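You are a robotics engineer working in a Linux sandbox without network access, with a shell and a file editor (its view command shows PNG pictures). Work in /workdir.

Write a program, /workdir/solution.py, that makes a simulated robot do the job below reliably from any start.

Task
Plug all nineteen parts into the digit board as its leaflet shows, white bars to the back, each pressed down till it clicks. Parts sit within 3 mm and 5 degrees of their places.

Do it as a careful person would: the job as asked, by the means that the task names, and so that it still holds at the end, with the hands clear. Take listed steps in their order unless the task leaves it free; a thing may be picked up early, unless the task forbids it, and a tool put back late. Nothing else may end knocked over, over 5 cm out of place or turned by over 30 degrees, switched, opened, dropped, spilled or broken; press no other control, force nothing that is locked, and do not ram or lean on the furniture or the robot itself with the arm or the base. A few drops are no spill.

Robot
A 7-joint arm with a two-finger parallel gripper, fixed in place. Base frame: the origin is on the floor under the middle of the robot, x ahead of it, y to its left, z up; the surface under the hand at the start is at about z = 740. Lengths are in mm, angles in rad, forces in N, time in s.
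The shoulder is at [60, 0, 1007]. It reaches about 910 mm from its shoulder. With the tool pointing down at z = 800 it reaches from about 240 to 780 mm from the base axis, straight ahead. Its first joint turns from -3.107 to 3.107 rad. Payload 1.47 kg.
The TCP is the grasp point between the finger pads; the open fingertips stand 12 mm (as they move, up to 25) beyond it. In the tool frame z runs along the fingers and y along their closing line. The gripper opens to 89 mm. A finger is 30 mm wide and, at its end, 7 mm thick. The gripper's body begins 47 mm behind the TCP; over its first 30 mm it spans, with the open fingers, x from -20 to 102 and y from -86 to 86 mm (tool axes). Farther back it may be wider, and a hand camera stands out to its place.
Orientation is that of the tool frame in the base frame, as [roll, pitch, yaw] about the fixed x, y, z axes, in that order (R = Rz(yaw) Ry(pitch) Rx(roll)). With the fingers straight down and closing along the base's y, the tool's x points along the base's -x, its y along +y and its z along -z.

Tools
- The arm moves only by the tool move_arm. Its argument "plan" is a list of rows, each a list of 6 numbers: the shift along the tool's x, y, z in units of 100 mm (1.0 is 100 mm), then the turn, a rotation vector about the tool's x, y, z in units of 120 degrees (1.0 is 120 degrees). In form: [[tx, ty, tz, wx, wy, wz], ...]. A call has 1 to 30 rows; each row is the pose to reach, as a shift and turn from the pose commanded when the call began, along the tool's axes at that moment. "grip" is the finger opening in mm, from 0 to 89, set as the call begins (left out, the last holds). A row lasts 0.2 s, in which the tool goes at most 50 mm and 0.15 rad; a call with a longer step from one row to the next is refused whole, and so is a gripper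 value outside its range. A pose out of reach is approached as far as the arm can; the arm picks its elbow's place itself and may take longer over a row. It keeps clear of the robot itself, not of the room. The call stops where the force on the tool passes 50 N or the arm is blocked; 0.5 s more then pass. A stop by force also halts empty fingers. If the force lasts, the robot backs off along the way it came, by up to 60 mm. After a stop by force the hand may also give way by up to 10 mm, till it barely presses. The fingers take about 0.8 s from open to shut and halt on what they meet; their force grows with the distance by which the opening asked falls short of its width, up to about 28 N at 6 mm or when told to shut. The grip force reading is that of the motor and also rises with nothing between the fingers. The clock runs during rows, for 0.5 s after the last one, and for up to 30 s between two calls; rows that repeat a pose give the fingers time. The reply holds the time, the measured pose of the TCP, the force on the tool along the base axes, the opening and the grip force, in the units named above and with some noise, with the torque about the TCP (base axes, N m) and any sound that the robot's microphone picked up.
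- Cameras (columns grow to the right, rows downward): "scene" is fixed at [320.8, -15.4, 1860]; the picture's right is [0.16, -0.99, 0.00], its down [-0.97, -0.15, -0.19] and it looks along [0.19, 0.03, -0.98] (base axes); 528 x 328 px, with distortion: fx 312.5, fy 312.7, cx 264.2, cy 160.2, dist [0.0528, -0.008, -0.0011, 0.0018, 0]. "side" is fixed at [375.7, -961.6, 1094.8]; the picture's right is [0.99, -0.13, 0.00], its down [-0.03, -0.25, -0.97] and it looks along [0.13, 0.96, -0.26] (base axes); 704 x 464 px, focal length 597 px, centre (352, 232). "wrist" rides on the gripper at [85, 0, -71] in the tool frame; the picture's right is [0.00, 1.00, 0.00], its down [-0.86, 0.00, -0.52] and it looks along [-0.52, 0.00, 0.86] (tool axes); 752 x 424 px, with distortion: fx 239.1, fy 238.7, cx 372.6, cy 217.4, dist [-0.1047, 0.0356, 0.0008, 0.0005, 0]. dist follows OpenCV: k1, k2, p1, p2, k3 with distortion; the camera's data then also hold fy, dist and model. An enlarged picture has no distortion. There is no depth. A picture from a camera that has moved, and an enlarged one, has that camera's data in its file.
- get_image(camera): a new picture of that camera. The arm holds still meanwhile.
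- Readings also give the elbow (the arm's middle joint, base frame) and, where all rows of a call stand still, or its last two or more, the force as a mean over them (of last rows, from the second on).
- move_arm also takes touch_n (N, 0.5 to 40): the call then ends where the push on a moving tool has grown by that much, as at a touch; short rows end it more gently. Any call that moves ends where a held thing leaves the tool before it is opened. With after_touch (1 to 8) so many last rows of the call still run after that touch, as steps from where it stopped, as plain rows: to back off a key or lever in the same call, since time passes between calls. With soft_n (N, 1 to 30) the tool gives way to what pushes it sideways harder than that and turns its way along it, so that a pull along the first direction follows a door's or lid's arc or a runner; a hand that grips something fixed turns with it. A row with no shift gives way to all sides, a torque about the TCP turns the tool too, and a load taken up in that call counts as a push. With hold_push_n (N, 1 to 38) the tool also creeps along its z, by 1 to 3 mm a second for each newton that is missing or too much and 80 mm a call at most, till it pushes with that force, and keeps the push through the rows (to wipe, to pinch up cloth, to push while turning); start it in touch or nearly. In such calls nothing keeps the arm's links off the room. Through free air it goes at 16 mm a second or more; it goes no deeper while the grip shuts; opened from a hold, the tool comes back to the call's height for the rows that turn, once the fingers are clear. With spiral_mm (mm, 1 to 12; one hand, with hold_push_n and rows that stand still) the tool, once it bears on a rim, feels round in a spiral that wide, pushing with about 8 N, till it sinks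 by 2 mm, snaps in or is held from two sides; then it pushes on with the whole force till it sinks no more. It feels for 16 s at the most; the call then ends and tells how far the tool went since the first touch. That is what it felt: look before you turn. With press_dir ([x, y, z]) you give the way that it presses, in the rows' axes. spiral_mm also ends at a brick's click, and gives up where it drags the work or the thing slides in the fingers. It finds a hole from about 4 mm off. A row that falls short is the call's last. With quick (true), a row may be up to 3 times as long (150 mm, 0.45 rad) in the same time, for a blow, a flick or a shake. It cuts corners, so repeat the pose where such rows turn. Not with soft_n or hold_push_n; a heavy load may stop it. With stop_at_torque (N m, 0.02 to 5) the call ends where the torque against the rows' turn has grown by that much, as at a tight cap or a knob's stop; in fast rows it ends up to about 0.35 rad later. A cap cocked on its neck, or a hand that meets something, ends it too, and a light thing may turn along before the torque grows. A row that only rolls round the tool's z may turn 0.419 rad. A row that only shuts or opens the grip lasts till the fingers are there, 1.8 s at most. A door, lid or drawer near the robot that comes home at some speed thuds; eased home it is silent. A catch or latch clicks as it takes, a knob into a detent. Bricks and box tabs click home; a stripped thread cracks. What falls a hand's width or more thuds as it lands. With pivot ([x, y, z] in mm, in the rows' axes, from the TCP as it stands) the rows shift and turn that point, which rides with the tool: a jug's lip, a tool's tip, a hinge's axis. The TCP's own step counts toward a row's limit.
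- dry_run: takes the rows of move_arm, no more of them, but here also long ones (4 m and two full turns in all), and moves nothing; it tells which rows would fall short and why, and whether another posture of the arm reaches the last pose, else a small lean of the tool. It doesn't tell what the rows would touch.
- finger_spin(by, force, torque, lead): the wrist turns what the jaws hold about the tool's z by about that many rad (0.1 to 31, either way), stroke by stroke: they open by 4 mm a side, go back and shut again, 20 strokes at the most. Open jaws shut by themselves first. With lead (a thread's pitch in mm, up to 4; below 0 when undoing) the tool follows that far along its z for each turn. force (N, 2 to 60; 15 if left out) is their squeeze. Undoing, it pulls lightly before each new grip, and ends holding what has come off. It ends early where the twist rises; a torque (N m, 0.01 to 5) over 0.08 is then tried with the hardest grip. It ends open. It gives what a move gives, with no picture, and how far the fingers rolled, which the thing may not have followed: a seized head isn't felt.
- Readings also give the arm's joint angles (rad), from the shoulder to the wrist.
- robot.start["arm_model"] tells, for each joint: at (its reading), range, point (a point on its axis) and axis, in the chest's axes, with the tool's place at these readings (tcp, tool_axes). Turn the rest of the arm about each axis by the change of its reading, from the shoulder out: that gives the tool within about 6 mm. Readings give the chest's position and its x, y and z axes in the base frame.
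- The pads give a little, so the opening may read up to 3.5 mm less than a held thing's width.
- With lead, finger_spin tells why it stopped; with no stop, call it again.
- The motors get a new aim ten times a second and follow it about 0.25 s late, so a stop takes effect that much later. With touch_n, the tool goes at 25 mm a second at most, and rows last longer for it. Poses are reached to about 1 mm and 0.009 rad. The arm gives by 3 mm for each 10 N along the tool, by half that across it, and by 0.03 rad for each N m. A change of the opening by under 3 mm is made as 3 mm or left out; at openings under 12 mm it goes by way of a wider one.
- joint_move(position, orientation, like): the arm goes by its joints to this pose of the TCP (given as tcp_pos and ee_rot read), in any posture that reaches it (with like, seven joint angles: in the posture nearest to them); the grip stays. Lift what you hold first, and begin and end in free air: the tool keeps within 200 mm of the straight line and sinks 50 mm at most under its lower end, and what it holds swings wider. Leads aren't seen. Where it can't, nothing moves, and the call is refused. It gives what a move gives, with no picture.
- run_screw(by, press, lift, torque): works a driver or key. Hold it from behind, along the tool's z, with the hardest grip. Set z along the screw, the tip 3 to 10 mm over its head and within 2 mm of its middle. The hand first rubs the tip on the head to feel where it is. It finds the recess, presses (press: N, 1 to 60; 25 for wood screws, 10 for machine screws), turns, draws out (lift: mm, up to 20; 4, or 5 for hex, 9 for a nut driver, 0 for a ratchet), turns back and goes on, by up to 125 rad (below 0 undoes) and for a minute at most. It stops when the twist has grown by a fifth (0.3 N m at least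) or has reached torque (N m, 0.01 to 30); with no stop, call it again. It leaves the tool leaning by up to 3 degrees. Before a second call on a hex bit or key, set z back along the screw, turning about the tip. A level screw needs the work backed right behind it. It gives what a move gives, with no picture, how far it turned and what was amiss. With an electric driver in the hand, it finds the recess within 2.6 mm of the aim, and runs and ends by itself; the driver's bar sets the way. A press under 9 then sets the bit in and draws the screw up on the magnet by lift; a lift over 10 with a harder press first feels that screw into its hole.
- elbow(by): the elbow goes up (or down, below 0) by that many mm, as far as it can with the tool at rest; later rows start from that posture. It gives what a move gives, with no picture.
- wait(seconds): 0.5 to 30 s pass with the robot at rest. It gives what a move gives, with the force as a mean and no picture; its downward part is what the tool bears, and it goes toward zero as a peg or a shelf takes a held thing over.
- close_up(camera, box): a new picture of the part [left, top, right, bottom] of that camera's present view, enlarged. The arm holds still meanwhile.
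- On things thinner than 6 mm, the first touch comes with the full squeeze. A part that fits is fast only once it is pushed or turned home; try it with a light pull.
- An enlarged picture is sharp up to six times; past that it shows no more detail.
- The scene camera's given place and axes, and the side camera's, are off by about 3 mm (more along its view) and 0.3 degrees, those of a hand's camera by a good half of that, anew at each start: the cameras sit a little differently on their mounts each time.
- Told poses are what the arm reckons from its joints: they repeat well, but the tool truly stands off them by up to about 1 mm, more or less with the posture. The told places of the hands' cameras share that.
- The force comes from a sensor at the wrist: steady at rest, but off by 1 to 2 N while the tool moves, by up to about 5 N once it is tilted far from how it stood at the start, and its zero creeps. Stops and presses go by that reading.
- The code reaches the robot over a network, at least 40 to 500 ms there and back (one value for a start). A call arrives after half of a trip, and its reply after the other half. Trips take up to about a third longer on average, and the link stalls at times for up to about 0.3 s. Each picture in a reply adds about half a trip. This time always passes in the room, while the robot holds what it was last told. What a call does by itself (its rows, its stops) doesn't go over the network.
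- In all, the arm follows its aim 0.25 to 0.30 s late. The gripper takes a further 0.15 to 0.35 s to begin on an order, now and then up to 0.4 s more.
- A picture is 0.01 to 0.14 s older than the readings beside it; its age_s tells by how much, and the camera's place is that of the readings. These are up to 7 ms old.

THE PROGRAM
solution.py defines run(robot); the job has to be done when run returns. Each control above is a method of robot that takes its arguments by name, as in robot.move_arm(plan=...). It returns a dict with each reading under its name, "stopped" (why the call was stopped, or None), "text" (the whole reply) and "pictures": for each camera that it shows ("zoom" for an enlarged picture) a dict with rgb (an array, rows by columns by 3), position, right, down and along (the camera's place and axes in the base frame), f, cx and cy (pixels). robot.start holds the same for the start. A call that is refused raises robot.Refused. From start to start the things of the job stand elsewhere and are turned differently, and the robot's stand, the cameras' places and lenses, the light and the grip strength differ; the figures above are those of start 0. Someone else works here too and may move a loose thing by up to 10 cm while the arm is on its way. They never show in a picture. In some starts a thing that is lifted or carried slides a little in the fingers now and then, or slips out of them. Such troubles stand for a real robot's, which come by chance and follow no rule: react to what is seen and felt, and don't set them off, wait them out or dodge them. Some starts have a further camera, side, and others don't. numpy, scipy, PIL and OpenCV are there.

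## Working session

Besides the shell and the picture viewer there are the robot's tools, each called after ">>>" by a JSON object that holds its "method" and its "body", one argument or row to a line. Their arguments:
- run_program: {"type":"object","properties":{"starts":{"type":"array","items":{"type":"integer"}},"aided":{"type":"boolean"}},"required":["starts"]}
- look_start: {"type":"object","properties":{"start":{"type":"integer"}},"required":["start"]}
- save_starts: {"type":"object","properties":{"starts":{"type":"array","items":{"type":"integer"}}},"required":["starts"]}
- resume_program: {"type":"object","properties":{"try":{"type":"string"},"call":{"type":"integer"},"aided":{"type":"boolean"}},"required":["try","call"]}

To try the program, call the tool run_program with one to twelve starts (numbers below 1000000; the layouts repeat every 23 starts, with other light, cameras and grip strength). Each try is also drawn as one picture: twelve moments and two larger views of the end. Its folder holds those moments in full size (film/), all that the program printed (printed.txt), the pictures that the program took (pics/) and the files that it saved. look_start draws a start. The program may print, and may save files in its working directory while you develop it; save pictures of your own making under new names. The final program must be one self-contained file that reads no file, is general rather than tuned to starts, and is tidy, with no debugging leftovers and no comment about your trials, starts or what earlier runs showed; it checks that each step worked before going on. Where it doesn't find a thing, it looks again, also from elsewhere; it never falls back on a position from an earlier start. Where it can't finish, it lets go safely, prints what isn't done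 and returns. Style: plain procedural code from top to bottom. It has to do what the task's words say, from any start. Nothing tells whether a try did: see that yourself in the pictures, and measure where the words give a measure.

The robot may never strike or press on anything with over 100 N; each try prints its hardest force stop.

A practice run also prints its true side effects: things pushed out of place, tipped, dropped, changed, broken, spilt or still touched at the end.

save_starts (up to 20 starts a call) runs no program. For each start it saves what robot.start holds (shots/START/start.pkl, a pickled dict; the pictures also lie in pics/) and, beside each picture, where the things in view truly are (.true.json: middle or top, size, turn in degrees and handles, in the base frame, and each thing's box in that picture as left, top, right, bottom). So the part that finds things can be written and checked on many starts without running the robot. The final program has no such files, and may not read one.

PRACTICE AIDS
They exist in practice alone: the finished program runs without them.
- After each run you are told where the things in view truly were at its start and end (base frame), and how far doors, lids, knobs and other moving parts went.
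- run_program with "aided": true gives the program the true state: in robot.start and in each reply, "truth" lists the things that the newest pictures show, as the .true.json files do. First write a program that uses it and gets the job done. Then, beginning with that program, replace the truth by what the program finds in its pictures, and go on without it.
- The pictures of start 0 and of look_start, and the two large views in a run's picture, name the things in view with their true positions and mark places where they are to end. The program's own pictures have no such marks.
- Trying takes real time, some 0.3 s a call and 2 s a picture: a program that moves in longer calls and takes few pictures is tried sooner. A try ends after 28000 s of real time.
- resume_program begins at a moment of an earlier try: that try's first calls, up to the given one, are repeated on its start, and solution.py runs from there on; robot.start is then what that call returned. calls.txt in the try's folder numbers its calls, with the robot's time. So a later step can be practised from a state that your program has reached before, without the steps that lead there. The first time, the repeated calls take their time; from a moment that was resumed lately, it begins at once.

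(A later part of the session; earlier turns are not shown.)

```bash
cd /workdir; cat src/30_fit.py src/40_arm.py
```

```text
# ---------------------------------------------------------------- the pose of a part

@lru_cache(None)
def face_samples(kind):
    """Points on the body where it shows its own colour, with normals and shares of a typical view's area."""
    (_, low, high), (_, top_low, top_high) = part_boxes(kind)[:2]
    points, normals, areas = box_faces(low, high, max(4.0, (high - low).max() / 12), inset=True)
    bare = ~((points >= top_low - 0.5) & (points <= top_high + 0.5)).all(1)
    if is_large(kind):
        bare &= (normals[:, 2] < 1) | (points[:, 0] < high[0] - 8)
    return points[bare], normals[bare], 4 * areas[bare] / areas.sum()


@lru_cache(None)
def edge_samples(kind):
    """Points along the body's rounded edges, with the normals of the two faces that meet there."""
    _, low, high = part_boxes(kind)[0]
    rows = []
    for along, first, second in product(range(3), (-1, 1), (-1, 1)):
        one, two = first * np.eye(3)[(along + 1) % 3], second * np.eye(3)[(along + 2) % 3]
        corner = np.where(one + two > 0, high - BEVEL, low + BEVEL)
        for corner[along] in np.arange(low[along] + 2, high[along] - 1.9, max(1.5, (high - low).max() / 40)):
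            rows.append((*corner, *one, *two))
    return np.hsplit(np.array(rows), 3)


def coverage(kind, poses, views):
    """For each pose, how much of the body is seen in its own colour, and how much in another."""
    points, normals, areas = face_samples(kind)
    points, facets = np.vstack([points.T, np.ones(len(points))]).astype(np.float32), (normals.T * areas).astype(np.float32)
    right, wrong = np.zeros((2, len(poses)))
    for view in views:
        local = (np.linalg.inv(view.frame) @ poses)[:, :3]
        sight = np.einsum("nij,ni->nj", local[:, :, :3], -unit(local @ np.append(body_middle(kind), 1)))
        weights = np.maximum(sight.astype(np.float32) @ facets, 0)
        lens = np.array([[view.focal, 0, view.centre[0]], [0, view.focal, view.centre[1]], [0, 0, 1]])
        u, v, depth = (np.swapaxes(lens @ local, 0, 1).astype(np.float32).reshape(-1, 4) @ points).reshape(3, len(poses), -1)
        u, v = u / depth, v / depth
        seen = depth < cv2.remap(view.depth, u / 2, v / 2, cv2.INTER_NEAREST)
        colour = cv2.remap(colour_map(view, kind), u, v, cv2.INTER_LINEAR) * seen
        right += (weights * colour).sum(1)
        wrong += (weights * (np.float32(0.9) * seen + np.float32(0.1) - colour)).sum(1)
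    return right / len(views), wrong / len(views)


def best_covers(kind, poses, views, spread, keep=20, rounds=8):
    """Improves the most promising poses by ever smaller random steps; the best come first."""
    poses = poses[np.argsort(np.subtract(*coverage(kind, poses, views)))[-keep:]]
    for scale in np.geomspace(1, 0.25, rounds):
        steps = dice.normal(size=(len(poses), 12, 6)) * spread * scale
        steps[:, 0] = 0
        tries = nudged(poses[:, None], steps, body_middle(kind))
        scores = np.subtract(*coverage(kind, tries.reshape(-1, 4, 4), views)).reshape(len(poses), -1)
        poses = tries[np.arange(len(poses)), scores.argmax(1)]
    return poses[np.argsort(-scores.max(1))]


def outline(kind, frame, view):
    """Points on the body's visible edges: place, direction across the edge, and whether on the silhouette."""
    corners, one, two = edge_samples(kind)
    eye = view.frame[:3, 3]
    sight = unit(carry(np.linalg.inv(frame), eye) - corners)
    a, b = (one * sight).sum(1, keepdims=True), (two * sight).sum(1, keepdims=True)
    outer, inner = a * b <= 0, np.minimum(a, b) > 0.06
    across = unit(np.where(outer, abs(b) * one + abs(a) * two, b * one - a * two))
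    points = corners + BEVEL * np.where(outer, across, unit(one + two))
    placed, (_, low, high) = carry(frame, points), part_boxes(kind)[1]
    seen = (outer | inner)[:, 0] & in_picture(view, project(view, placed), 4)
    seen &= ~hidden(placed, eye, view.screens + [box(frame, low + (-1, -1, 0.5), high + (1, 1, 0.5))])
    return points[seen], across[seen], outer[seen, 0]


def profiles(kind, frame, view, reach):
    """Across each outline point, at offsets up to reach mm: the picture's slope, and how well the colours suit an edge."""
    points, across, outer = outline(kind, frame, view)
    pixels = project(view, carry(frame, points))
    per_mm = (project(view, carry(frame, points + 0.1 * across)) - pixels) * 10
    scale = view.focal / length(frame[:3, 3] - view.frame[:3, 3])
    step = max(0.1, 0.5 / scale)
    wide = int(round(max(0.7, 2 / scale) / step))
    offsets = np.arange(-int(reach / step) - wide - 1, int(reach / step) + wide + 2) * step
    lines = pixels[:, None] + per_mm[:, None] * offsets[:, None]
    colours, inside = np.exp(sample(log_colour(view), lines) / 2), sample(colour_map(view, kind), lines)
    slope = length(colours[:, wide + 1:1 - wide] - colours[:, wide - 1:-1 - wide]) / (step * scale)
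    before, after = inside[:, :-2 * wide], inside[:, 2 * wide:]
    suits = np.where(outer[:, None], (before + 0.1) * (1.2 - after), np.minimum(before, after) + 0.1)
    return points, across, outer, offsets[wide:-wide], slope, np.minimum(suits, 1)


def refine(kind, frame, views, slack=(5, 5, 5, 0.3, 0.3, 0.3), reaches=(2.5, 2.0, 1.5, 1.0, 0.8)):
    """Moves the pose till the outline lies on the pictures' edges.

    slack tells how far it may be off: along and about each of its axes, or as a covariance matrix.
    """
    middle, moved = body_middle(kind), np.zeros(6)
    stiffness = np.linalg.inv(slack if np.ndim(slack) == 2 else np.diag(np.square(slack)))
    for reach in reaches:
        normal, pull = stiffness.copy(), -stiffness @ moved
        for view in views:
            points, across, outer, offsets, slope, suits = profiles(kind, frame, view, reach)
            index = np.arange(len(points))
            best = np.argmax((slope * suits * np.exp(-(offsets / reach) ** 2))[:, 1:-1], 1) + 1
            a, b, c = slope[index, best - 1], slope[index, best], slope[index, best + 1]
            found = offsets[best] + (offsets[1] - offsets[0]) * np.clip((a - c) / np.minimum(2 * (a - 2 * b + c), -1e-9), -1, 1)
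            weights = np.clip(b * suits[index, best] / 0.03, 0, 1) ** 2 * np.where(outer, 1, 0.5)
            weights = weights / (1 + (found / (0.4 * reach)) ** 2) ** 2 / 0.4 ** 2
            jacobian = np.hstack([across, np.cross(points - middle, across)])
            normal += jacobian.T * weights @ jacobian
            pull += jacobian.T @ (weights * found)
        step = np.linalg.solve(normal, pull)
        frame, moved = nudged(frame, step, middle), moved + step
    return frame


def edge_support(kind, frame, views):
    """What share of the outline lies on crisp edges, as opposed to plain surfaces and soft shadows."""
    hits, count = 0.0, 10.0
    for view in views:
        pixel = length(frame[:3, 3] - view.frame[:3, 3]) / view.focal
        tolerance = max(0.4, pixel)
        _, _, outer, offsets, slope, suits = profiles(kind, frame, view, tolerance + 3 * pixel)
        peak = ((slope - 1.5 * np.minimum(slope[:, :1], slope[:, -1:])) * np.sqrt(suits))[:, abs(offsets) <= tolerance].max(1)
        crisp = np.clip(peak / 0.008, 0, 1) * (abs(offsets[(slope * suits).argmax(1)]) < tolerance + pixel)
        weights = np.where(outer, 1, 0.5)
        hits, count = hits + weights @ crisp, count + weights.sum()
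    return hits / count


def marks_seen(kind, frame, views):
    """From -1 to 1, how well the pins, and the white bar, resistor or button, show where this pose has them."""
    (size_x, _, size_z), pins, top = KINDS[kind]
    shafts = carry(frame, [(x, y, -z) for x, y in pins for z in (3, 5, 7, 9, 11)])
    if is_large(kind):
        crown = carry(frame, [(size_x / 2 - 5, y, size_z + 0.1) for y in range(-14, 15, 2)])
    else:
        crown = carry(frame, [(0, y, size_z + top[3] + 0.1) for y in range(-4, 5, 2)])
    total, count = 0.0, 2.0
    for view in views:
        eye, screens = view.frame[:3, 3], view.screens + part_boxes(kind, frame)[:1 + is_large(kind)]
        across = np.cross(unit(shafts - eye), frame[:3, 2])
        lines = project(view, shafts[:, None] + unit(across)[:, None] * np.array([-3.6, -1.4, -0.7, 0, 0.7, 1.4, 3.6])[:, None])
        light = sample(log_colour(view), lines).mean(-1)
        left, right = light[:, 1:-1] - light[:, :1], light[:, 1:-1] - light[:, -1:]
        ridge = np.maximum(np.minimum(left, right), 0.6 * np.minimum(-left, -right)).max(1)
        weights = length(across) * (in_picture(view, lines[:, 3]) & ~hidden(shafts, eye, screens))
        total, count = total + weights @ (np.clip(ridge / 0.1, 0, 2) - 1), count + weights.sum()
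        pixels = project(view, crown)
        shown = sample(colour_map(view, "bar"), pixels) if is_large(kind) else 1 - sample(colour_map(view, kind), pixels)
        weights = (top[3] > 1) * (in_picture(view, pixels) & ~hidden(crown, eye, screens)) * max(unit(eye - crown[0]) @ frame[:3, 2], 0)
        total, count = total + weights @ (2 * shown - 1), count + weights.sum()
    return total / count


def agreement(kind, frame, views):
    """What share of a part's visible body has its colour at this pose, and how much of it is visible."""
    right, wrong = np.ravel(coverage(kind, frame[None], views))
    return right / (right + wrong + 0.02), right + wrong


def graded(kind, frame, views, others):
    """A part at this pose, with a grade for how well it suits the pictures and rests on what is there."""
    ground = boxes_near(frame[:3, 3], fixed_boxes(), 70)
    surface = carry(frame, part_skin(kind))
    solid = surface[part_skin(kind)[:, 2] >= 0] if frame[2, 2] > 0.85 else surface
    sunk, afloat = -distance_to(solid, ground).min(), distance_to(surface, ground + others).min()
    fill, support, marks = agreement(kind, frame, views)[0], edge_support(kind, frame, views), marks_seen(kind, frame, views)
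    quality = fill + support + 0.4 * marks - 0.08 * max(sunk - 2, afloat - 2, 0)
    return SimpleNamespace(kind=kind, frame=frame, middle=carry(frame, body_middle(kind)), quality=quality, failures=[], dbg=(fill, support, marks, sunk))


def laid_flat(kind, frame, views):
    """The nearest pose with a face level, resting on the table or the board if it is about to."""
    axis = np.sign(frame[2, :3]) * (abs(frame[2, :3]) == abs(frame[2, :3]).max())
    frame = nudged(frame, np.r_[0, 0, 0, np.cross(axis, frame[2, :3])], body_middle(kind))
    gap = min(bench.table + np.array([0, BOARD_HEIGHT]) - carry(frame, part_skin(kind))[:, 2].min(), key=abs)
    rests = abs(gap) < 2.5
    slack = np.r_[np.where(rests * axis, 0.01, 2), np.where(axis, 0.05, 1e-4)]
    return refine(kind, shifted(frame, rests * gap * UP), views, slack, (1.0, 0.8))


def judged(kind, frame, views, others):
    """The part that a rough pose leads to, once refined and turned the way that its marks show."""
    for _ in range(3):
        frame, before = refine(kind, frame, views, reaches=(2.5, 2.5, 2.0, 1.5)), frame
        if length(frame[:3, 3] - before[:3, 3]) + 0.3 * angle_between(frame, before) < 2:
            break
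    twists = np.pi * (np.eye(4, 3, -1) if is_large(kind) else np.outer(np.arange(0, 4, 1 if kind == "green" else 2) / 2, (0, 1, 0)))
    flips = [refine(kind, flip, views, (2, 2, 2, 0.04, 0.04, 0.04), (1.5, 1.0, 0.8))
             for flip in nudged(frame, np.hstack([0 * twists, twists]), body_middle(kind))]
    part = max((graded(kind, flip, views, others) for flip in flips), key=lambda part: part.quality)
    if abs(part.frame[2, :3]).max() > np.cos(np.radians(5)):
        flat = graded(kind, laid_flat(kind, part.frame, views), views, others)
        if flat.quality > part.quality - 0.06:
            return flat
    return part


def rough_poses(kind, seed, views):
    """Poses at which a part near a point covers its colour in the views: a flat one, then any others."""
    sight = unit(sum(unit(view.frame[:3, 3] - seed) for view in views))
    spread = np.repeat([4.0 if is_large(kind) else 2.0, 0.12], 3)

    def scattered(rotations):
        heights = dice.uniform(bench.table + 5, max(seed[2], bench.table + 22) + 8, len(rotations))
        middles = seed + np.outer((heights - seed[2]) / sight[2], sight) + dice.normal(size=(len(heights), 3)) * spread[:3]
        return pose(rotations, middles - rotations @ body_middle(kind))

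    resting = np.eye(3) if is_large(kind) else turn("y", 90)
    flat = scattered(turn("z", np.arange(0.0, 360, 1)) @ resting)
    yield best_covers(kind, flat, views, spread * (1, 1, 1, *abs(resting[2])), keep=6)[0]
    anyhow = best_covers(kind, scattered(Rotation.random(1000, random_state=dice).as_matrix()), views, spread, keep=36)
    distinct = []
    for frame in best_covers(kind, anyhow, views, spread / 2, keep=20):
        if all(abs(frame[:3, :3].T @ other[:3, :3]).trace() < 2.93 for other in distinct):
            distinct.append(frame)
            yield frame


def fit_part(kind, seed, views, others, guess=None):
    """The likeliest part near a point; the search ends early where the answer is clear either way."""
    options = [] if guess is None else [judged(kind, guess, views, others)]
    poses = rough_poses(kind, seed, views)
    for hopeless in (-9, -9, 0.6, 0.9, 1.0, 1.1, 1.1):
        best = max((part.quality for part in options), default=0)
        frame = next(poses, None) if hopeless < best < SURE else None
        if frame is None:
            break
        options.append(judged(kind, frame, views, others))
    return max(options, key=lambda part: part.quality)


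def seeds_of(kind, points, share):
    """The middles of the lumps of a part's size in a grid of votes, the clearest first."""
    size = 13 if is_large(kind) else 4
    level = ndimage.uniform_filter(share, (size, size, 1))
    level -= 0.5 * ndimage.uniform_filter(share, (size + 16, size + 16, 1)) + 0.01 * np.arange(share.shape[2])
    peaks = (level == ndimage.maximum_filter(level, (size + 1, size + 1, 11))) & (level > (0.12 if is_large(kind) else 0.25))
    return points[peaks][np.argsort(-level[peaks])][:8 + 2 * sum(kind == place[0] for place in PLACES)]


def find_parts(views, low, high, kinds, guesses, others):
    """The parts of these kinds that the views show between two corners, trying the guesses first.

    The others are known parts, which are not looked for.
    """
    parts, doubtful = [], []

    def claimed():
        known = bench.plugged + [(part.kind, part.frame) for part in others + parts]
        return [solid for kind, frame in known for solid in part_boxes(kind, frame)[:2]]

    def consider(kind, seed, guess=None):
        near = facing(views, seed, fixed_boxes(), claimed()) if distance_to(seed, claimed()) > 3 else []
        if len(near) > 1:
            part = fit_part(kind, seed, near, claimed(), guess)
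            if part.quality > POSSIBLE and distance_to(part.middle, claimed()) > 3:
                (parts if part.quality > LIKELY else doubtful).append(part)

    for old in guesses:
        consider(old.kind, old.middle, old.frame)
    axes = np.arange(low[0], high[0], 4.0), np.arange(low[1], high[1], 4.0), bench.table + np.array([7, 14, 22, 31, 42, 54])
    points = np.stack(np.meshgrid(*axes, indexing="ij"), -1)
    shares, counts = vote(views, points, kinds, fixed_boxes()[1:], claimed())
    for kind, share in zip(kinds, shares * (counts > 1)):
        for seed in seeds_of(kind, points, share):
            consider(kind, seed)
    for part in sorted(doubtful, key=lambda part: -part.quality):
        if distance_to(part.middle, claimed()) > 5:
            parts.append(part)
    return parts


# ---------------------------------------------------------------- the arm

def learn_arm(robot):
    start, model = robot.start, robot.start["arm_model"]
    chest = pose(squared_up(start["chest axes"]), start["chest position"])
    arm.robot, arm.at, arm.held, arm.asked = robot, np.array(model["at"]), None, start["width"]
    arm.low, arm.high = np.transpose(model["range"]) + [[0.15], [-0.15]]
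    arm.points, arm.axes = carry(chest, model["point"]), unit(np.array(model["axis"]) @ chest[:3, :3].T)
    arm.tool = chest @ pose(squared_up(model["tool_axes"]), model["tcp"])
    note(start)
    arm.aim, arm.lens, arm.camera_error = arm.pose, start["pictures"]["wrist"], np.eye(4)
    arm.camera = np.linalg.inv(arm.pose) @ make_view(arm.lens).told


def note(reply):
    arm.pose = pose(Rotation.from_euler("xyz", reply["ee_rot"]).as_matrix(), reply["tcp_pos"])
    arm.angles, arm.width = np.array(reply["joint angles"]), reply["width"]


def command(control, target, **arguments):
    """Runs one move, keeps track of the commanded pose, and notices a part that has left the fingers."""
    try:
        reply = control(**arguments)
    except arm.robot.Refused as refusal:
        raise Setback(f"a move was refused: {refusal}") from None
    note(reply)
    arm.aim = arm.pose if reply["stopped"] else target
    if arm.held and (abs(arm.width - arm.held.width) > 2.5 or "left the tool" in (reply["stopped"] or "")):
        arm.held, bench.stale = None, True
        raise Setback("the part slipped")
    return reply


def chain(angles):
    """For a stack of postures: the tool's poses, and a point on each joint's axis with its direction."""
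    frames, points, axes = pose(position=np.zeros((len(angles), 3))), [], []
    for point, axis, change in zip(arm.points, arm.axes, (angles - arm.at).T):
        points.append(carry(frames, point))
        axes.append(frames[:, :3, :3] @ axis)
        frames = nudged(frames, np.outer(change, [0, 0, 0, *axis]), point)
    return frames @ arm.tool, np.stack(points, 1), np.stack(axes, 1)


def solve_angles(targets, angles):
    """Postures near the given ones that reach the targets with the elbow up, and their strain (infinite if none)."""
    angles, freedom = np.array(angles, float), np.array([1, 1, 0.03, 1, 1, 1, 1])
    reached, active = np.zeros(len(angles), bool), np.arange(len(angles))
    for _ in range(25):
        frames, points, axes = chain(angles[active])
        twist = Rotation.from_matrix(targets[active, :3, :3] @ np.swapaxes(frames[:, :3, :3], 1, 2)).as_rotvec()
        errors = np.hstack([(targets[active, :3, 3] - frames[:, :3, 3]) / 300, twist])
        rates = np.concatenate([np.cross(axes, frames[:, None, :3, 3] - points) / 300, axes], 2)
        weighted = rates * freedom[:, None]
        steps = weighted @ np.linalg.solve(np.swapaxes(rates, 1, 2) @ weighted + 2e-4 * np.eye(6), errors[..., None])
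        steps = steps[..., 0] * 0.5 / np.maximum(abs(steps).max(1), 0.5)
        angles[active] = np.clip(angles[active] + steps, arm.low, arm.high)
        reached[active] = abs(errors).max(1) < 1e-3
        active = active[~reached[active]]
        if not len(active):
            break
    wrists = chain(angles)[1][:, 5]
    stretch, room = length(wrists - arm.points[1]), np.minimum(angles - arm.low, arm.high - angles)
    strain = (0.2 * abs(angles[:, 4]) + 2 * abs(angles[:, 2]) + np.maximum(stretch - 600, 0) / 30
              + 3 * np.maximum(0.25 - room, 0).sum(1))
    possible = reached & (stretch > 200) & (stretch < 642) & (wrists[:, 2] > bench.table + 95)
    return angles, np.where(possible, strain, np.inf)


def postures(targets):
    """The most comfortable posture for each target, and its strain."""
    seeds = np.array([[0, 0, 0, 1.2, roll, bend, 0] for roll, bend in ((0, 1.2), (0, -0.8), (1.5, 1.0), (-1.5, 1.0))])
    goals, angles = np.repeat(targets, len(seeds), 0), np.tile(seeds, (len(targets), 1))
    wrists = carry(goals, (0, 0, -250)) - arm.points[1]
    angles[:, 0] = np.arctan2(wrists[:, 1], wrists[:, 0])
    left = np.swapaxes(chain(angles)[0], 1, 2)[:, :3, :3] @ goals[:, :3, :3]
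    angles[:, 6] = np.arctan2(left[:, 1, 0] - left[:, 0, 1], left[:, 0, 0] + left[:, 1, 1])
    angles, strain = solve_angles(goals, np.clip(angles, arm.low, arm.high))
    best = np.arange(len(targets)) * len(seeds) + strain.reshape(len(targets), -1).argmin(1)
    return angles[best], strain[best]


@lru_cache(None)
def hand_skin(width, spacing):
    return skin(hand_boxes(width), spacing)


@lru_cache(None)
def finger_skin(width, spacing):
    return skin(finger_boxes(width), spacing)


def moving_points():
    """Points all over the hand and what it holds, in the tool's frame."""
    width = round(arm.width)
    held = [carry(arm.held.frame, part_skin(arm.held.kind))] if arm.held else []
    return np.vstack([hand_skin(width, 30), finger_skin(width, 30)] + held)


def raised(tools, points):
    """The poses straight above at which these points of the tool are high enough for a swing."""
    lift = np.maximum(bench.table + SWING_HEIGHT - carry(tools, points)[..., 2].min(-1), 0)
    return shifted(tools, lift[..., None] * UP)


def reaching(tools, points):
    """Postures above some poses from which the arm can glide down to them, and the strain of that."""
    angles, strain = postures(raised(tools, points))
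    return angles, np.maximum(strain, solve_angles(tools, angles)[1])


def glide(target, pace=40.0, **options):
    """A straight move of the tool, pace mm to a row; tells whether it was stopped."""
    way = np.linalg.inv(arm.aim) @ target
    shift, twist = way[:3, 3], Rotation.from_matrix(way[:3, :3]).as_rotvec()
    count = int(min(30, 1 + max(length(shift) / pace, length(twist) / 0.1)))
    rows = np.outer(np.arange(1, count + 1) / count, np.r_[shift / 100, np.degrees(twist) / 120])
    stopped = command(arm.robot.move_arm, target, plan=rows.tolist(), **options)["stopped"]
    if "touch_n" not in options and (stopped or length(arm.pose[:3, 3] - target[:3, 3]) > 8):
        raise Setback("the hand didn't get where it was sent")
    return bool(stopped)


def set_grip(width):
    if abs(width - arm.asked) > 1:
        arm.asked = float(np.clip(width, 0, 89))
        command(arm.robot.move_arm, arm.aim, plan=[[0.0] * 6], grip=arm.asked)


def rise(pace=40.0):
    target = raised(arm.aim, moving_points())
    if target[2, 3] > arm.aim[2, 3] + 1:
        glide(target, pace)


def routes(goal):
    """Lists of postures, the shortest first, by which the joints reach a goal with the hand clear of everything."""
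    count, points = 400, moving_points()
    spread = np.linspace(0, 1, count)[:, None] * (0.3, 0.5, 0, 0.7, 0.7, 0.7, 0.5)
    vias = np.clip((arm.angles + goal) / 2 + dice.normal(size=(count, 7)) * spread, arm.low, arm.high)
    shares = np.linspace(0, 1, 10)[:, None]
    paths = np.stack([arm.angles + shares * (vias - arm.angles)[:, None], vias[:, None] + shares * (goal - vias)[:, None]], 1)
    tools = chain(paths.reshape(-1, 7))[0].reshape(count, 2, -1, 4, 4)
    places = tools[..., :3, 3]
    costs = length(np.diff(places, axis=2)).sum((1, 2)) + 3 * places[..., 2].max((1, 2)) + 100 * length(vias - vias[0])
    costs[0] -= 400

    def permitted(legs):
        straight = legs[..., :1, :] + np.linspace(0, 1, legs.shape[-2])[:, None] * (legs[..., -1:, :] - legs[..., :1, :])
        sag = np.minimum(legs[..., 0, 2], legs[..., -1, 2]) - legs[..., 2].min(-1)
        return (sag < 40) & (length(legs - straight).max(-1) < 170)

    for index in np.argsort(costs):
        if permitted(places[index]).all() and length(places[index, ..., :2] - arm.points[0, :2]).min() > 170:
            swept = carry(tools[index].reshape(-1, 4, 4), points)
            room = np.minimum(swept[..., 2].min(1) - bench.table - PASSING_HEIGHT, distance_to(swept, bench.leaflets).min(1) - 20)
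            if room.min() > min(0, room[0] - 2, room[-1] - 2):
                if index == 0 and permitted(places[0].reshape(-1, 3)):
                    yield [goal]
                yield [vias[index], goal]


def travel(target, angles=None):
    """Goes up, swings over by the joints, and glides down to the target."""
    rise()
    if angles is None:
        angles, strain = (result[0] for result in reaching(target[None], moving_points()))
        if not np.isfinite(strain):
            raise Setback("a pose is out of reach")
    above = raised(target, moving_points())
    angles = solve_angles(above[None], angles[None])[0][0]
    refused = 0
    while length(arm.aim[:3, 3] - above[:3, 3]) > 0.01 or angle_between(arm.aim, above) > 0.01:
        route = next(islice(routes(angles), refused, None), None)
        if route is None or refused > 6:
            raise Setback("no clear way was found")
        try:
            for posture in route:
                tool = above if posture is angles else chain(posture[None])[0][0]
                orientation = Rotation.from_matrix(tool[:3, :3]).as_euler("xyz")
                if command(arm.robot.joint_move, tool, position=tool[:3, 3].tolist(), orientation=orientation.tolist(),
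                           like=posture.tolist())["stopped"]:
                    raise Setback("a swing was stopped")
        except Setback as setback:
            if "refused" not in str(setback):
                raise
            refused += 1
    if above[2, 3] > target[2, 3] + 0.01:
        glide(target, 25)


# ---------------------------------------------------------------- looking

def photograph(point, half_width):
    """An enlarged picture from the hand's camera round a point; half_width is in pixels of the plain picture."""
    lens = arm.lens
    local = carry(np.linalg.inv(arm.pose @ arm.camera), point)
    flat = np.clip(local[:2] / max(local[2], 1), -1.3, 1.3)
    bulge = 1 + lens["dist"][0] * (flat @ flat) + lens["dist"][1] * (flat @ flat) ** 2
    size = np.array(np.shape(lens["rgb"])[1::-1])
    half = half_width * size / size[0]
    middle = np.clip(flat * bulge * lens["f"] + (lens["cx"], lens["cy"]), half, size - half)
    corners = [int(value) for value in (*(middle - half), *(middle + half))]
    picture = arm.robot.close_up(camera="wrist", box=corners)["pictures"]["zoom"]
    return make_view(picture, finger_boxes(arm.width, arm.pose))


def viewpoints(point, distance, yaws=(0, -50, 50)):
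    """Reachable tool poses with a point well inside the picture: poses, postures, ways to the camera, and strain."""
    bearing = np.degrees(np.arctan2(*(point - arm.points[0])[1::-1]))
    slants = [(0, 0)] + list(product((16, 34), range(0, 360, 45)))
    sights = np.array([turn("z", heading) @ turn("y", slant) @ UP for slant, heading in slants])
    rotations = np.array([turn("z", bearing + yaw) @ turn("y", -tilt) @ DOWN for yaw in yaws for tilt in range(-15, 56, 10)])
    sights, rotations = np.repeat(sights, len(rotations), 0), np.tile(rotations, (len(sights), 1, 1))
    tools = pose(rotations, point + distance * sights - rotations @ arm.camera[:3, 3])
    local = carry(np.linalg.inv(tools @ arm.camera), point)
    off_centre = length((local[:, :2] / local[:, 2:] + (0, 0.38)) * (0.5, 1))
    placed = carry(tools, moving_points())
    usable = (off_centre < 0.2) & (placed[..., 2].min(1) > bench.table + SWING_HEIGHT)
    usable[usable] = distance_to(placed[usable], bench.leaflets).min(1) > 25
    if not usable.any():
        raise Setback("there is nowhere to look from")
    angles, strain = postures(tools[usable])
    return tools[usable], angles, sights[usable], strain + 2 * off_centre[usable]


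def look(point, distance, half_width, costs, yaws=(0, -50, 50)):
    """A picture of a point from the viewpoint that a function of the way to the camera and the posture likes best."""
    tools, angles, sights, strain = viewpoints(point, distance, yaws)
    costs = costs(sights) + 0.3 * strain + 0.1 * length(angles - arm.angles)
    for index in np.argsort(costs)[:3]:
        if np.isfinite(costs[index]):
            try:
                travel(tools[index], angles[index])
                return [photograph(point, half_width)]
            except Setback as setback:
                print(f"Trying another viewpoint: {setback}.")
    return []


def from_above(sights):
    return 3 * length(sights - UP)
```

```bash
cd /workdir; cat src/50_board.py src/55_survey.py src/60_plan.py
```

```text
# ---------------------------------------------------------------- the board and the calibration

def dark_spots(view, height, radius=2.1):
    """Pixels in the middle of dark round spots that could be holes in a level surface."""
    size = radius * view.focal / np.linalg.norm(on_level(view, view.centre, height) - view.frame[:3, 3])
    light = view.rgb.max(2)
    disc = cv2.getStructuringElement(cv2.MORPH_ELLIPSE, (2 * int(2.2 * size) + 5,) * 2)
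    ground = cv2.morphologyEx(cv2.GaussianBlur(light, (0, 0), 1), cv2.MORPH_CLOSE, disc)
    dark = cv2.GaussianBlur(light, (0, 0), 0.7) < 0.42 * ground
    _, _, stats, middles = cv2.connectedComponentsWithStats(dark.astype(np.uint8))
    width, tall, area = stats[:, 2:].T
    round_ones = (np.maximum(width, tall) < 1.7 * np.minimum(width, tall)) & (area > 0.6 * width * tall)
    return middles[round_ones & (area > 0.8 * size ** 2) & (area < 7 * size ** 2) & in_picture(view, middles, 2 * size)]


def match_pattern(spots, pattern, yaws, tolerance=4.0):
    """The level pose that lays most of the pattern on the spots, and how many that are."""
    best, tree = (np.eye(4), 0), cKDTree(spots)
    for yaw in yaws:
        turned = pattern @ turn("z", yaw).T
        offsets = (spots[:, None] - turned[::1 + len(pattern) // 6]).reshape(-1, 3)
        distances = tree.query(offsets[:, None] + turned, distance_upper_bound=tolerance)[0]
        counts = np.maximum(1 - (distances / tolerance) ** 4, 0).sum(1)
        if counts.max() > best[1]:
            best = pose(turn("z", yaw), offsets[counts.argmax()]), counts.max()
    return best


def socket_sightings(view, board, tolerance):
    """The sockets that a view shows, and their pixels."""
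    pixels = dark_spots(view, board[2, 3])
    distances, nearest = cKDTree(carry(board, SOCKETS)).query(on_level(view, pixels, board[2, 3]))
    return SOCKETS[nearest[distances < tolerance]], pixels[distances < tolerance]


def calibrate(views, board):
    """Fits the board's pose and the camera's error to the sockets seen from all sides."""
    def placed(values):
        arm.camera_error = nudged(np.eye(4), values[:6])
        for view in views:
            view.frame = view.told @ arm.camera_error
        return nudged(board, [*values[6:9], 0, 0, values[9]])

    def misses(values):
        frame = placed(values)
        errors = [(project(view, carry(frame, sockets)) - pixels).ravel() for view, (sockets, pixels) in zip(views, seen)]
        return np.concatenate(errors + [values[:3] / 2, values[3:6] / 0.004])

    values = np.zeros(10)
    for tolerance in (5.0, 2.0):
        frame = placed(values)
        seen = [socket_sightings(view, frame, tolerance) for view in views]
        values = least_squares(misses, values, loss="soft_l1", f_scale=0.5, x_scale="jac").x
    return placed(values)


def paper_white(views):
    """The colour of the board's paper, against which all colours are judged."""
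    points = carry(bench.board, [(x, y, 0) for x in range(-100, 101, 5) for y in range(-155, 156, 5)])
    colours = np.vstack([sample(view.rgb, project(view, points))[in_picture(view, project(view, points))] for view in views])
    colours = colours[colours.max(1) < 248]
    white = np.median(colours[colours.sum(1) > np.percentile(colours.sum(1), 40)], 0)
    return white * 140 / white[1]


def find_board():
    """Looks over the table till the sockets' pattern shows, then measures it from several sides."""
    views, height = [], bench.table + BOARD_HEIGHT
    for x, y in product((580, 430, 700), (50, -200, 300)):
        for view in look(np.array([x, y, height]), 330, 215, from_above, (0,)):
            spots = on_level(view, dark_spots(view, height), height)
            board, count = match_pattern(spots, SOCKETS, np.arange(-40, 40.1, 1.0)) if len(spots) > 20 else (None, 0)
            if count > 22:
                views = [view]
        if views:
            break
    else:
        return False
    for yaw, sight in ((0, (0, 0, 1)), (80, (0, 0.3, 0.95)), (-80, (0, -0.3, 0.95)), (0, (-0.5, 0, 0.85)), (0, (0.4, 0, 0.9))):
        views += look(board[:3, 3], 250, 215, lambda sights: 5 * length(sights - sight), (yaw,))
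    bench.board = calibrate(views, board)
    bench.table, bench.white = bench.board[2, 3] - BOARD_HEIGHT, paper_white(views)
    return True


# ---------------------------------------------------------------- the things on the table

def find_racks(views):
    """The two wooden racks, which lie loose on either side of the board."""
    racks = []
    for side in (-1, 1):
        steps = [(x, side * y, -BOARD_HEIGHT, 0, 0, yaw) for x, y, yaw in
                 product(range(-90, 101, 24), range(230, 370, 20), np.radians(range(-24, 25, 8)))]
        poses = nudged(bench.board, steps)
        near = facing(views, poses[:, :3, 3].mean(0), fixed_boxes()[1:2], size=200, most=4)
        if near:
            frame = best_covers("rack", poses, near, np.array([6, 6, 0, 0, 0, 0.03]), keep=4)[0]
            frame = refine("rack", frame, near, (9, 9, 0.01, 1e-4, 1e-4, 0.1), (10, 8, 5, 3, 2, 1.5))
            racks += [frame] * int(agreement("rack", frame, near)[0] > 0.4)
    return racks


def find_leaflets(views):
    """The leaflets behind the board, found by the bright edge on which each stands; they lean back."""
    xs, ys = np.arange(150.0, 270, 2), np.arange(-560.0, 700, 4)
    points = carry(bench.board, np.stack(np.meshgrid(xs, ys, -BOARD_HEIGHT, indexing="ij"), -1)[:, :, 0])
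    steps = np.full((len(views),) + points.shape[:2], np.nan)
    for step, view in zip(steps, views):
        pixels = project(view, points)
        light = np.where(in_picture(view, pixels), sample(log_colour(view), pixels).min(-1), np.nan)
        step[2:-2] = (light[4:] - light[:-4]) * ndimage.maximum_filter1d(sample(colour_map(view, "paper"), pixels), 3, 0)[4:]
    rise = np.nansum(steps, 0) / np.maximum(np.isfinite(steps).sum(0), 1)
    rise = ndimage.maximum_filter1d(rise, 3, 0)
    runs, count = ndimage.label(ndimage.binary_closing(ndimage.median_filter(rise, (1, 15)) > 0.2, np.ones((1, 17))))
    leaflets = []
    for label in range(1, count + 1):
        rows, columns = np.nonzero(runs == label)
        spot = carry(bench.board, (xs[rows].mean() + 10, ys[columns].mean(), -BOARD_HEIGHT))
        if np.ptp(ys[columns]) > 150 and distance_to(spot, leaflets) > 5:
            slope, foot = np.polyfit(ys[columns], xs[rows], 1)
            frame = bench.board @ pose(turn("z", -np.degrees(slope)) @ turn("y", 22), (foot - 1, 0, -BOARD_HEIGHT))
            leaflets.append(box(frame, (0, ys[columns].min() - 6, -20), (120, ys[columns].max() + 6, 320)))
    return leaflets


def find_clutter(views, low, high):
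    """Boxes round whatever else lies on the table."""
    axes = np.arange(low[0], high[0], 3.0), np.arange(low[1], high[1], 3.0), bench.table + 7
    points = np.stack(np.meshgrid(*axes, indexing="ij"), -1)[:, :, 0]
    known = fixed_boxes()[1:] + [solid for part in bench.parts for solid in part_boxes(part.kind, part.frame)]
    shares, _ = vote(views, points, ["thing"], known)
    blobs, count = ndimage.label(ndimage.binary_opening((shares[0] > 0.7) & (distance_to(points, known) > 4), np.ones((3, 3))))
    boxes = []
    for label in range(1, count + 1):
        middle, size, yaw = cv2.minAreaRect(points[blobs == label][:, :2].astype(np.float32))
        half = np.array(size) / 2 + 3
        if half.max() < 160:
            boxes.append(box(pose(turn("z", yaw), (*middle, bench.table)), (*-half, -20), (*half, 18)))
    return boxes


def survey():
    """Looks over the whole bench and lists what is there."""
    set_grip(89)
    views, jitter = [], dice.uniform(-30, 30, 2)
    for x, ys in ((-260, (-270, 0, 270)), (-110, (380, 125, -125, -380)), (40, (-270, 0, 270)), (180, (380, 125, -125, -380))):
        for y in ys:
            views += look(carry(bench.board, (x + jitter[0], y + jitter[1], -BOARD_HEIGHT)), 340, 215, from_above, (0, -25, 25))
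        if not bench.leaflets and x > 0:
            bench.leaflets = find_leaflets(views)
    read_survey(views)


def read_survey(views):
    low, high = bench.board[:2, 3] - (400, 520), bench.board[:2, 3] + (340, 520)
    bench.leaflets, bench.racks = find_leaflets(views), []
    bench.racks = find_racks(views)
    bench.parts = find_parts(views, low, high, kinds_left(), [part for part in bench.parts if part.quality > LIKELY], [])
    bench.clutter, bench.stale = find_clutter(views, low, high), False


def inspect(part):
    """Measures a part and its neighbours from close by, from two to four sides; gives it anew, or None if it isn't there."""
    set_grip(89)
    point, distance = part.middle, 230 if is_large(part.kind) else 200
    solids = boxes_near(point, fixed_boxes()[1:] + loose_boxes(part), 150)
    samples = point + np.array(list(product((-9, 0, 9), (-9, 0, 9), (-2, 5))))
    views, failures = [], part.failures

    def costs(sights):
        blocked = np.array([hidden(samples, point + distance * sight, solids).mean() for sight in sights])
        if not views:
            return 3 * blocked + from_above(sights)
        apart = length(sights[:, None] - [unit(view.frame[:3, 3] - point) for view in views]).min(1)
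        return 3 * blocked + 5 * np.maximum(0.55 - apart, 0) + dice.uniform(0, 0.2, len(sights))

    for _ in range(4):
        views += look(point, distance, 160 if is_large(part.kind) else 130, costs)
        if len(views) > 1:
            part = read_close_ups(part, point, views)
            if part is None or part.quality > SURE:
                break
    if len(views) < 2:
        failures.append(np.eye(4))
        raise Setback("the part can't be seen from two sides")
    if part:
        part.failures = failures
    return part


def read_close_ups(part, point, views):
    """Brings the list of parts up to date round the point that the views aim at; gives the best one of a part's kind."""
    shown = [old for old in bench.parts if old is part or (length(old.middle - point) < 55 and len(showing(views, old.middle)) > 1)]
    others = [old for old in bench.parts if not any(old is one for one in shown)]
    kinds = [part.kind] + [kind for kind in kinds_left() if kind not in (part.kind, "black")]
    guesses = [part] + [old for old in shown if old is not part and old.quality > LIKELY]
    found = find_parts(views, point[:2] - 60, point[:2] + 60, kinds, guesses, [old for old in others if old.quality > LIKELY])
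    for new, old in product(found, shown):
        if length(new.middle - old.middle) < 15:
            new.failures = old.failures
    bench.parts = found + [old for old in others if all(length(old.middle - new.middle) > 15 for new in found)]
    bench.clutter = [solid for solid in bench.clutter if all(distance_to(new.middle, [solid]) > 4 for new in found)]
    return max((new for new in found if new.kind == part.kind and length(new.middle - point) < 40), default=None,
               key=lambda new: new.quality - length(new.middle - point) / 100)


def kinds_left():
    plugged = [kind for kind, _ in bench.plugged]
    wanted = [place[0] for place in PLACES]
    return [kind for kind in dict.fromkeys(wanted) if wanted.count(kind) > plugged.count(kind)]


# ---------------------------------------------------------------- choosing a grasp

def facing_pads(kind, axis):
    """For fingers closing along an axis of the part: their width, the middle, and the points that pads can bear on."""
    size, pins, top = KINDS[kind]
    if axis == 2:
        width = PIN_LENGTH + size[2] + top[3]
        return width, np.array([0, 0, width / 2 - PIN_LENGTH]), np.array([(a, b + c, 0) for a, b in pins for c in (-2, 2)])
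    points, normals, _ = box_faces(*part_boxes(kind)[0][1:], 2.0, inset=True)
    return size[axis], body_middle(kind), points[normals[:, axis] > 0] - body_middle(kind)


@lru_cache(None)
def grasp_table(kind, axis):
    """Poses of the tool in the part's frame for one closing axis: poses, turn numbers, costs and overhangs.

    The overhang is how far above its seat the part is when the fingers just clear the board.
    """
    width, middle, bearing = facing_pads(kind, axis)
    stride = 2.5 if is_large(kind) else 1.0
    offsets = stride * np.array([(side, 0, depth) for side in np.arange(-12, 12.1, 1.5) for depth in range(-10, 11)])
    offsets = offsets[offsets[:, 2] < 14]
    closing, first = np.eye(3)[axis], np.eye(3)[(axis + 1) % 3]
    rows = []
    for number, angle in enumerate(range(0, 360, 5)):
        along = turn("xyz"[axis], angle) @ first
        rotation = np.column_stack([np.cross(closing, along), closing, along])
        local = (bearing @ rotation)[None] - offsets[:, None]
        covered = (abs(local[..., 0]) < 14) & (local[..., 2] < -1) & (local[..., 2] > -30)
        area = 60.0 * covered.all(1) if axis == 2 else 4.0 * covered.sum(1)
        lever = length((covered[..., None] * (bearing @ rotation)[:, ::2]).sum(1) / np.maximum(covered.sum(1), 1)[:, None])
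        costs = (250 if is_large(kind) else 110) / np.maximum(area, 1) + 0.03 * lever + (0.4, 0, 4)[axis]
        tools = pose(rotation, middle + (offsets - finger_tip(width) * UP) @ rotation.T)
        overhang = np.maximum(1.5 - carry(tools, finger_skin(width, 50))[..., 2].min(1), 0)
        rows.append([column[area >= (110 if is_large(kind) else 48)] for column in (tools, np.full(len(area), number), costs, overhang)])
    return [np.concatenate(column) for column in zip(*rows)]


@lru_cache(None)
def closing_points(width, gap):
    """Points on the ends of the open fingers, and on their tips once shut."""
    reach = finger_tip(width) - finger_tip(width + 2 * gap)
    opened, shut = finger_skin(width + 2 * gap, 7.5) + max(reach, 0) * UP, finger_skin(width, 7.5)
    return np.vstack([opened[opened[:, 2] > finger_tip(width) - 30], shut[shut[:, 2] > finger_tip(width) - 1]])


def crowding(tools, points, margin, fixed, loose):
    """The cost of coming close to things with these points of the tool: infinite for fixed ones, high for loose ones."""
    placed = carry(tools, points)
    hard = distance_to(placed, fixed, margin + 2).min(1) - margin
    soft = distance_to(placed, loose, margin + 2).min(1) - margin
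    return (np.where(hard < 0, np.inf, 0.35 * (2 - hard) ** 2) + 0.5 * (2 - np.maximum(soft, 0)) + (soft < 0) * (14 - soft))


def hand_cost(tools, width, loose):
    """The cost of the hand's body being at each pose, with the postures from which it comes down there."""
    costs, angles = crowding(tools, hand_skin(width, 13), 4.0, fixed_boxes(), loose), np.zeros((len(tools), 7))
    clear = np.isfinite(costs)
    if clear.any():
        angles[clear], strain = reaching(tools[clear], np.vstack([finger_skin(width, 50), 45 * UP]))
        costs[clear] += strain
    return costs, angles


def approach(tools):
    """The way up from a grasp that keeps the part between the fingers."""
    closing = tools[..., :3, 1]
    return unit(UP - closing * closing[..., 2:])


def possible_grasps(part, gap):
    """The grasps that fit round a part where it lies, the best of each direction."""
    fixed, loose = (boxes_near(part.middle, boxes, 90) for boxes in (fixed_boxes(), loose_boxes(part)))
    grasps = []
    for axis in range(2 if is_large(part.kind) else 3):
        width = facing_pads(part.kind, axis)[0]
        tools, turns, costs, overhang = grasp_table(part.kind, axis)
        tools = part.frame @ tools
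        usable = tools[:, 2, 2] < -np.cos(np.radians(56))
        usable[usable] = carry(tools[usable], finger_skin(width, 50))[..., 2].min(1) > bench.table
        if not usable.any():
            continue
        tools, turns, costs, overhang = (column[usable] for column in (tools, turns, costs, overhang))
        costs = costs + crowding(tools, closing_points(width, gap), 0.6, fixed, loose) + 1 + tools[:, 2, 2]
        order = np.argsort(costs + 0.12 * np.minimum(overhang, 8.5))
        best = order[np.unique((2 * turns + (overhang > 8.5))[order], return_index=True)[1]]
        best = np.repeat(best[np.isfinite(costs[best])], 2)
        if not len(best):
            continue
        both = tools[best] @ pose(turn("z", 180 * np.arange(len(best))))
        above = shifted(both, 14 * approach(both))
        extra, angles = hand_cost(both, width + 2 * gap, loose_boxes(part))
        extra += 0.3 * crowding(above, closing_points(width, gap), 0.6, fixed, loose)
        extra += sum(5.0 * (angle_between(both, failed) < 22) for failed in part.failures)
        grasps += [SimpleNamespace(tool=tool, angles=posture, cost=cost, overhang=short, width=width, opening=width + 2 * gap,
                                   held=np.linalg.inv(tool) @ part.frame, pluggable=axis < 2 and short <= 8.5)
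                   for tool, posture, cost, short in zip(both, angles, costs[best] + extra, overhang[best]) if np.isfinite(cost)]
    return grasps


def free_spots(part, count=3):
    """Places on the table in front of the board with the most room round them."""
    spots = carry(bench.board, [(x, y, 8 - BOARD_HEIGHT) for x in range(-260, -160, 15) for y in range(-300, 301, 15)])
    spots = spots[abs(spots[:, 1]) < 330]
    costs = -distance_to(spots, fixed_boxes()[1:] + loose_boxes(part), 75) + 0.03 * length(spots - (part.middle if part else arm.pose[:3, 3]))
    chosen = []
    for _ in range(count):
        chosen.append(spots[costs.argmin()] - 8 * UP)
        costs = costs + 40 * (length(spots - chosen[-1]) < 70)
    return chosen


def resting_goals(part):
    """Poses on the free table from which a part is easier to plug in, with their costs."""
    if is_large(part.kind):
        rests = [(turn("z", yaw), 6) for yaw in range(0, 360, 45)]
        rests += [(turn("y", 90) @ turn("z", roll), 10) for roll in range(0, 360, 90)]
    else:
        rests = [(turn("y", 90) @ turn("z", roll), 6 + 4 * (roll % 180 > 0)) for roll in (0, 180, 48, -48, 132, -132)]
        rests += [(turn("y", 45) @ turn("z", roll), 10) for roll in (0, 180)]
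    goals = []
    for spot in free_spots(part):
        bearing = np.degrees(np.arctan2(*(spot - arm.points[0])[1::-1]))
        for (rotation, cost), heading in product(rests, (65, 90, 115, -65, -90, -115)):
            frame = pose(turn("z", bearing + heading) @ rotation)
            points = carry(frame, part_skin(part.kind))
            frame = shifted(frame, spot - (*points[:, :2].mean(0), points[:, 2].min()))
            grasp_room = spot + turn("z", bearing + heading) @ (140, 0, 25)
            cost += 0.1 * (40 - distance_to(grasp_room, fixed_boxes()[1:] + loose_boxes(part), 40))
            goals.append((frame, cost + 0.05 * (60 - distance_to(spot + 8 * UP, loose_boxes(part), 60))))
    return goals


def seats_of(kind, seat):
    return [seat] if is_large(kind) else [seat, seat @ pose(turn("z", 180))]


def releasing(goals, held, width):
    """The tool's poses that bring a held part to its goals, lifted till the fingers clear the surface; and the lifts."""
    tools = goals @ np.linalg.inv(held)
    surface = np.where(goals[:, 2, 3] > bench.board[2, 3] - 1, goals[:, 2, 3], bench.table)
    surface = np.where(distance_to(goals[:, :3, 3], fixed_boxes()[1:2]) < 1, surface, bench.table)
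    lifts = np.maximum(surface + 1.5 - carry(tools, closing_points(width, 5))[..., 2].min(1), 0)
    return shifted(tools, lifts[:, None] * UP), lifts


def release_cost(tools, width, loose):
    costs = crowding(tools, finger_skin(width + 10, 7.5), 0.6, fixed_boxes()[2:], loose)
    return costs + hand_cost(tools, width + 10, loose)[0]


def plan_move(part, seat):
    """The best grasp for a part and where to take it: to its seat, or else to the free table; None if there is none."""
    grasps = possible_grasps(part, 4.5)
    if min((grasp.cost for grasp in grasps), default=99) > 6:
        grasps += possible_grasps(part, 2.5)
    goals = [(frame, 0) for frame in (seats_of(part.kind, seat) if seat is not None else [])] + resting_goals(part)
    frames, prices = (np.array(column) for column in zip(*goals))
    prices = prices + (prices > 0) * dice.uniform(0, 0.01 + max(len(part.failures) - 1, 0), len(prices))
    options = []
    for grasp in grasps:
        tools, lifts = releasing(frames, grasp.held, grasp.width)
        slant = np.degrees(np.arccos(abs(unit(carry(np.linalg.inv(grasp.held), arm.camera[:3, 3]))[2])))
        costs = grasp.cost + prices + 0.12 * lifts + (prices == 0) * (0.1 * max(0, 12 - slant) + 0.05 * max(0, slant - 40) + 0.6 * is_large(part.kind) * (1 + tools[:, 2, 2]))
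        usable = (tools[:, 2, 2] < -np.cos(np.radians(63))) & np.where(prices == 0, grasp.pluggable, lifts < 14)
        options += [(costs[k], grasp, k, tools[k]) for k in np.flatnonzero(usable)]
    options.sort(key=lambda option: option[0])
    best = None
    for first in range(0, min(len(options), 600), 40):
        batch = options[first:first + 40]
        if best and batch[0][0] > best.cost - 0.5:
            break
        for width in {grasp.width for _, grasp, _, _ in batch}:
            alike = [option for option in batch if option[1].width == width]
            extras = release_cost(np.array([option[3] for option in alike]), width, loose_boxes(part))
            for (cost, grasp, k, _), extra in zip(alike, extras):
                if cost + extra < (best.cost if best else np.inf):
                    best = SimpleNamespace(cost=cost + extra, grasp=grasp, goal=frames[k], plugs=prices[k] == 0)
    return best
```

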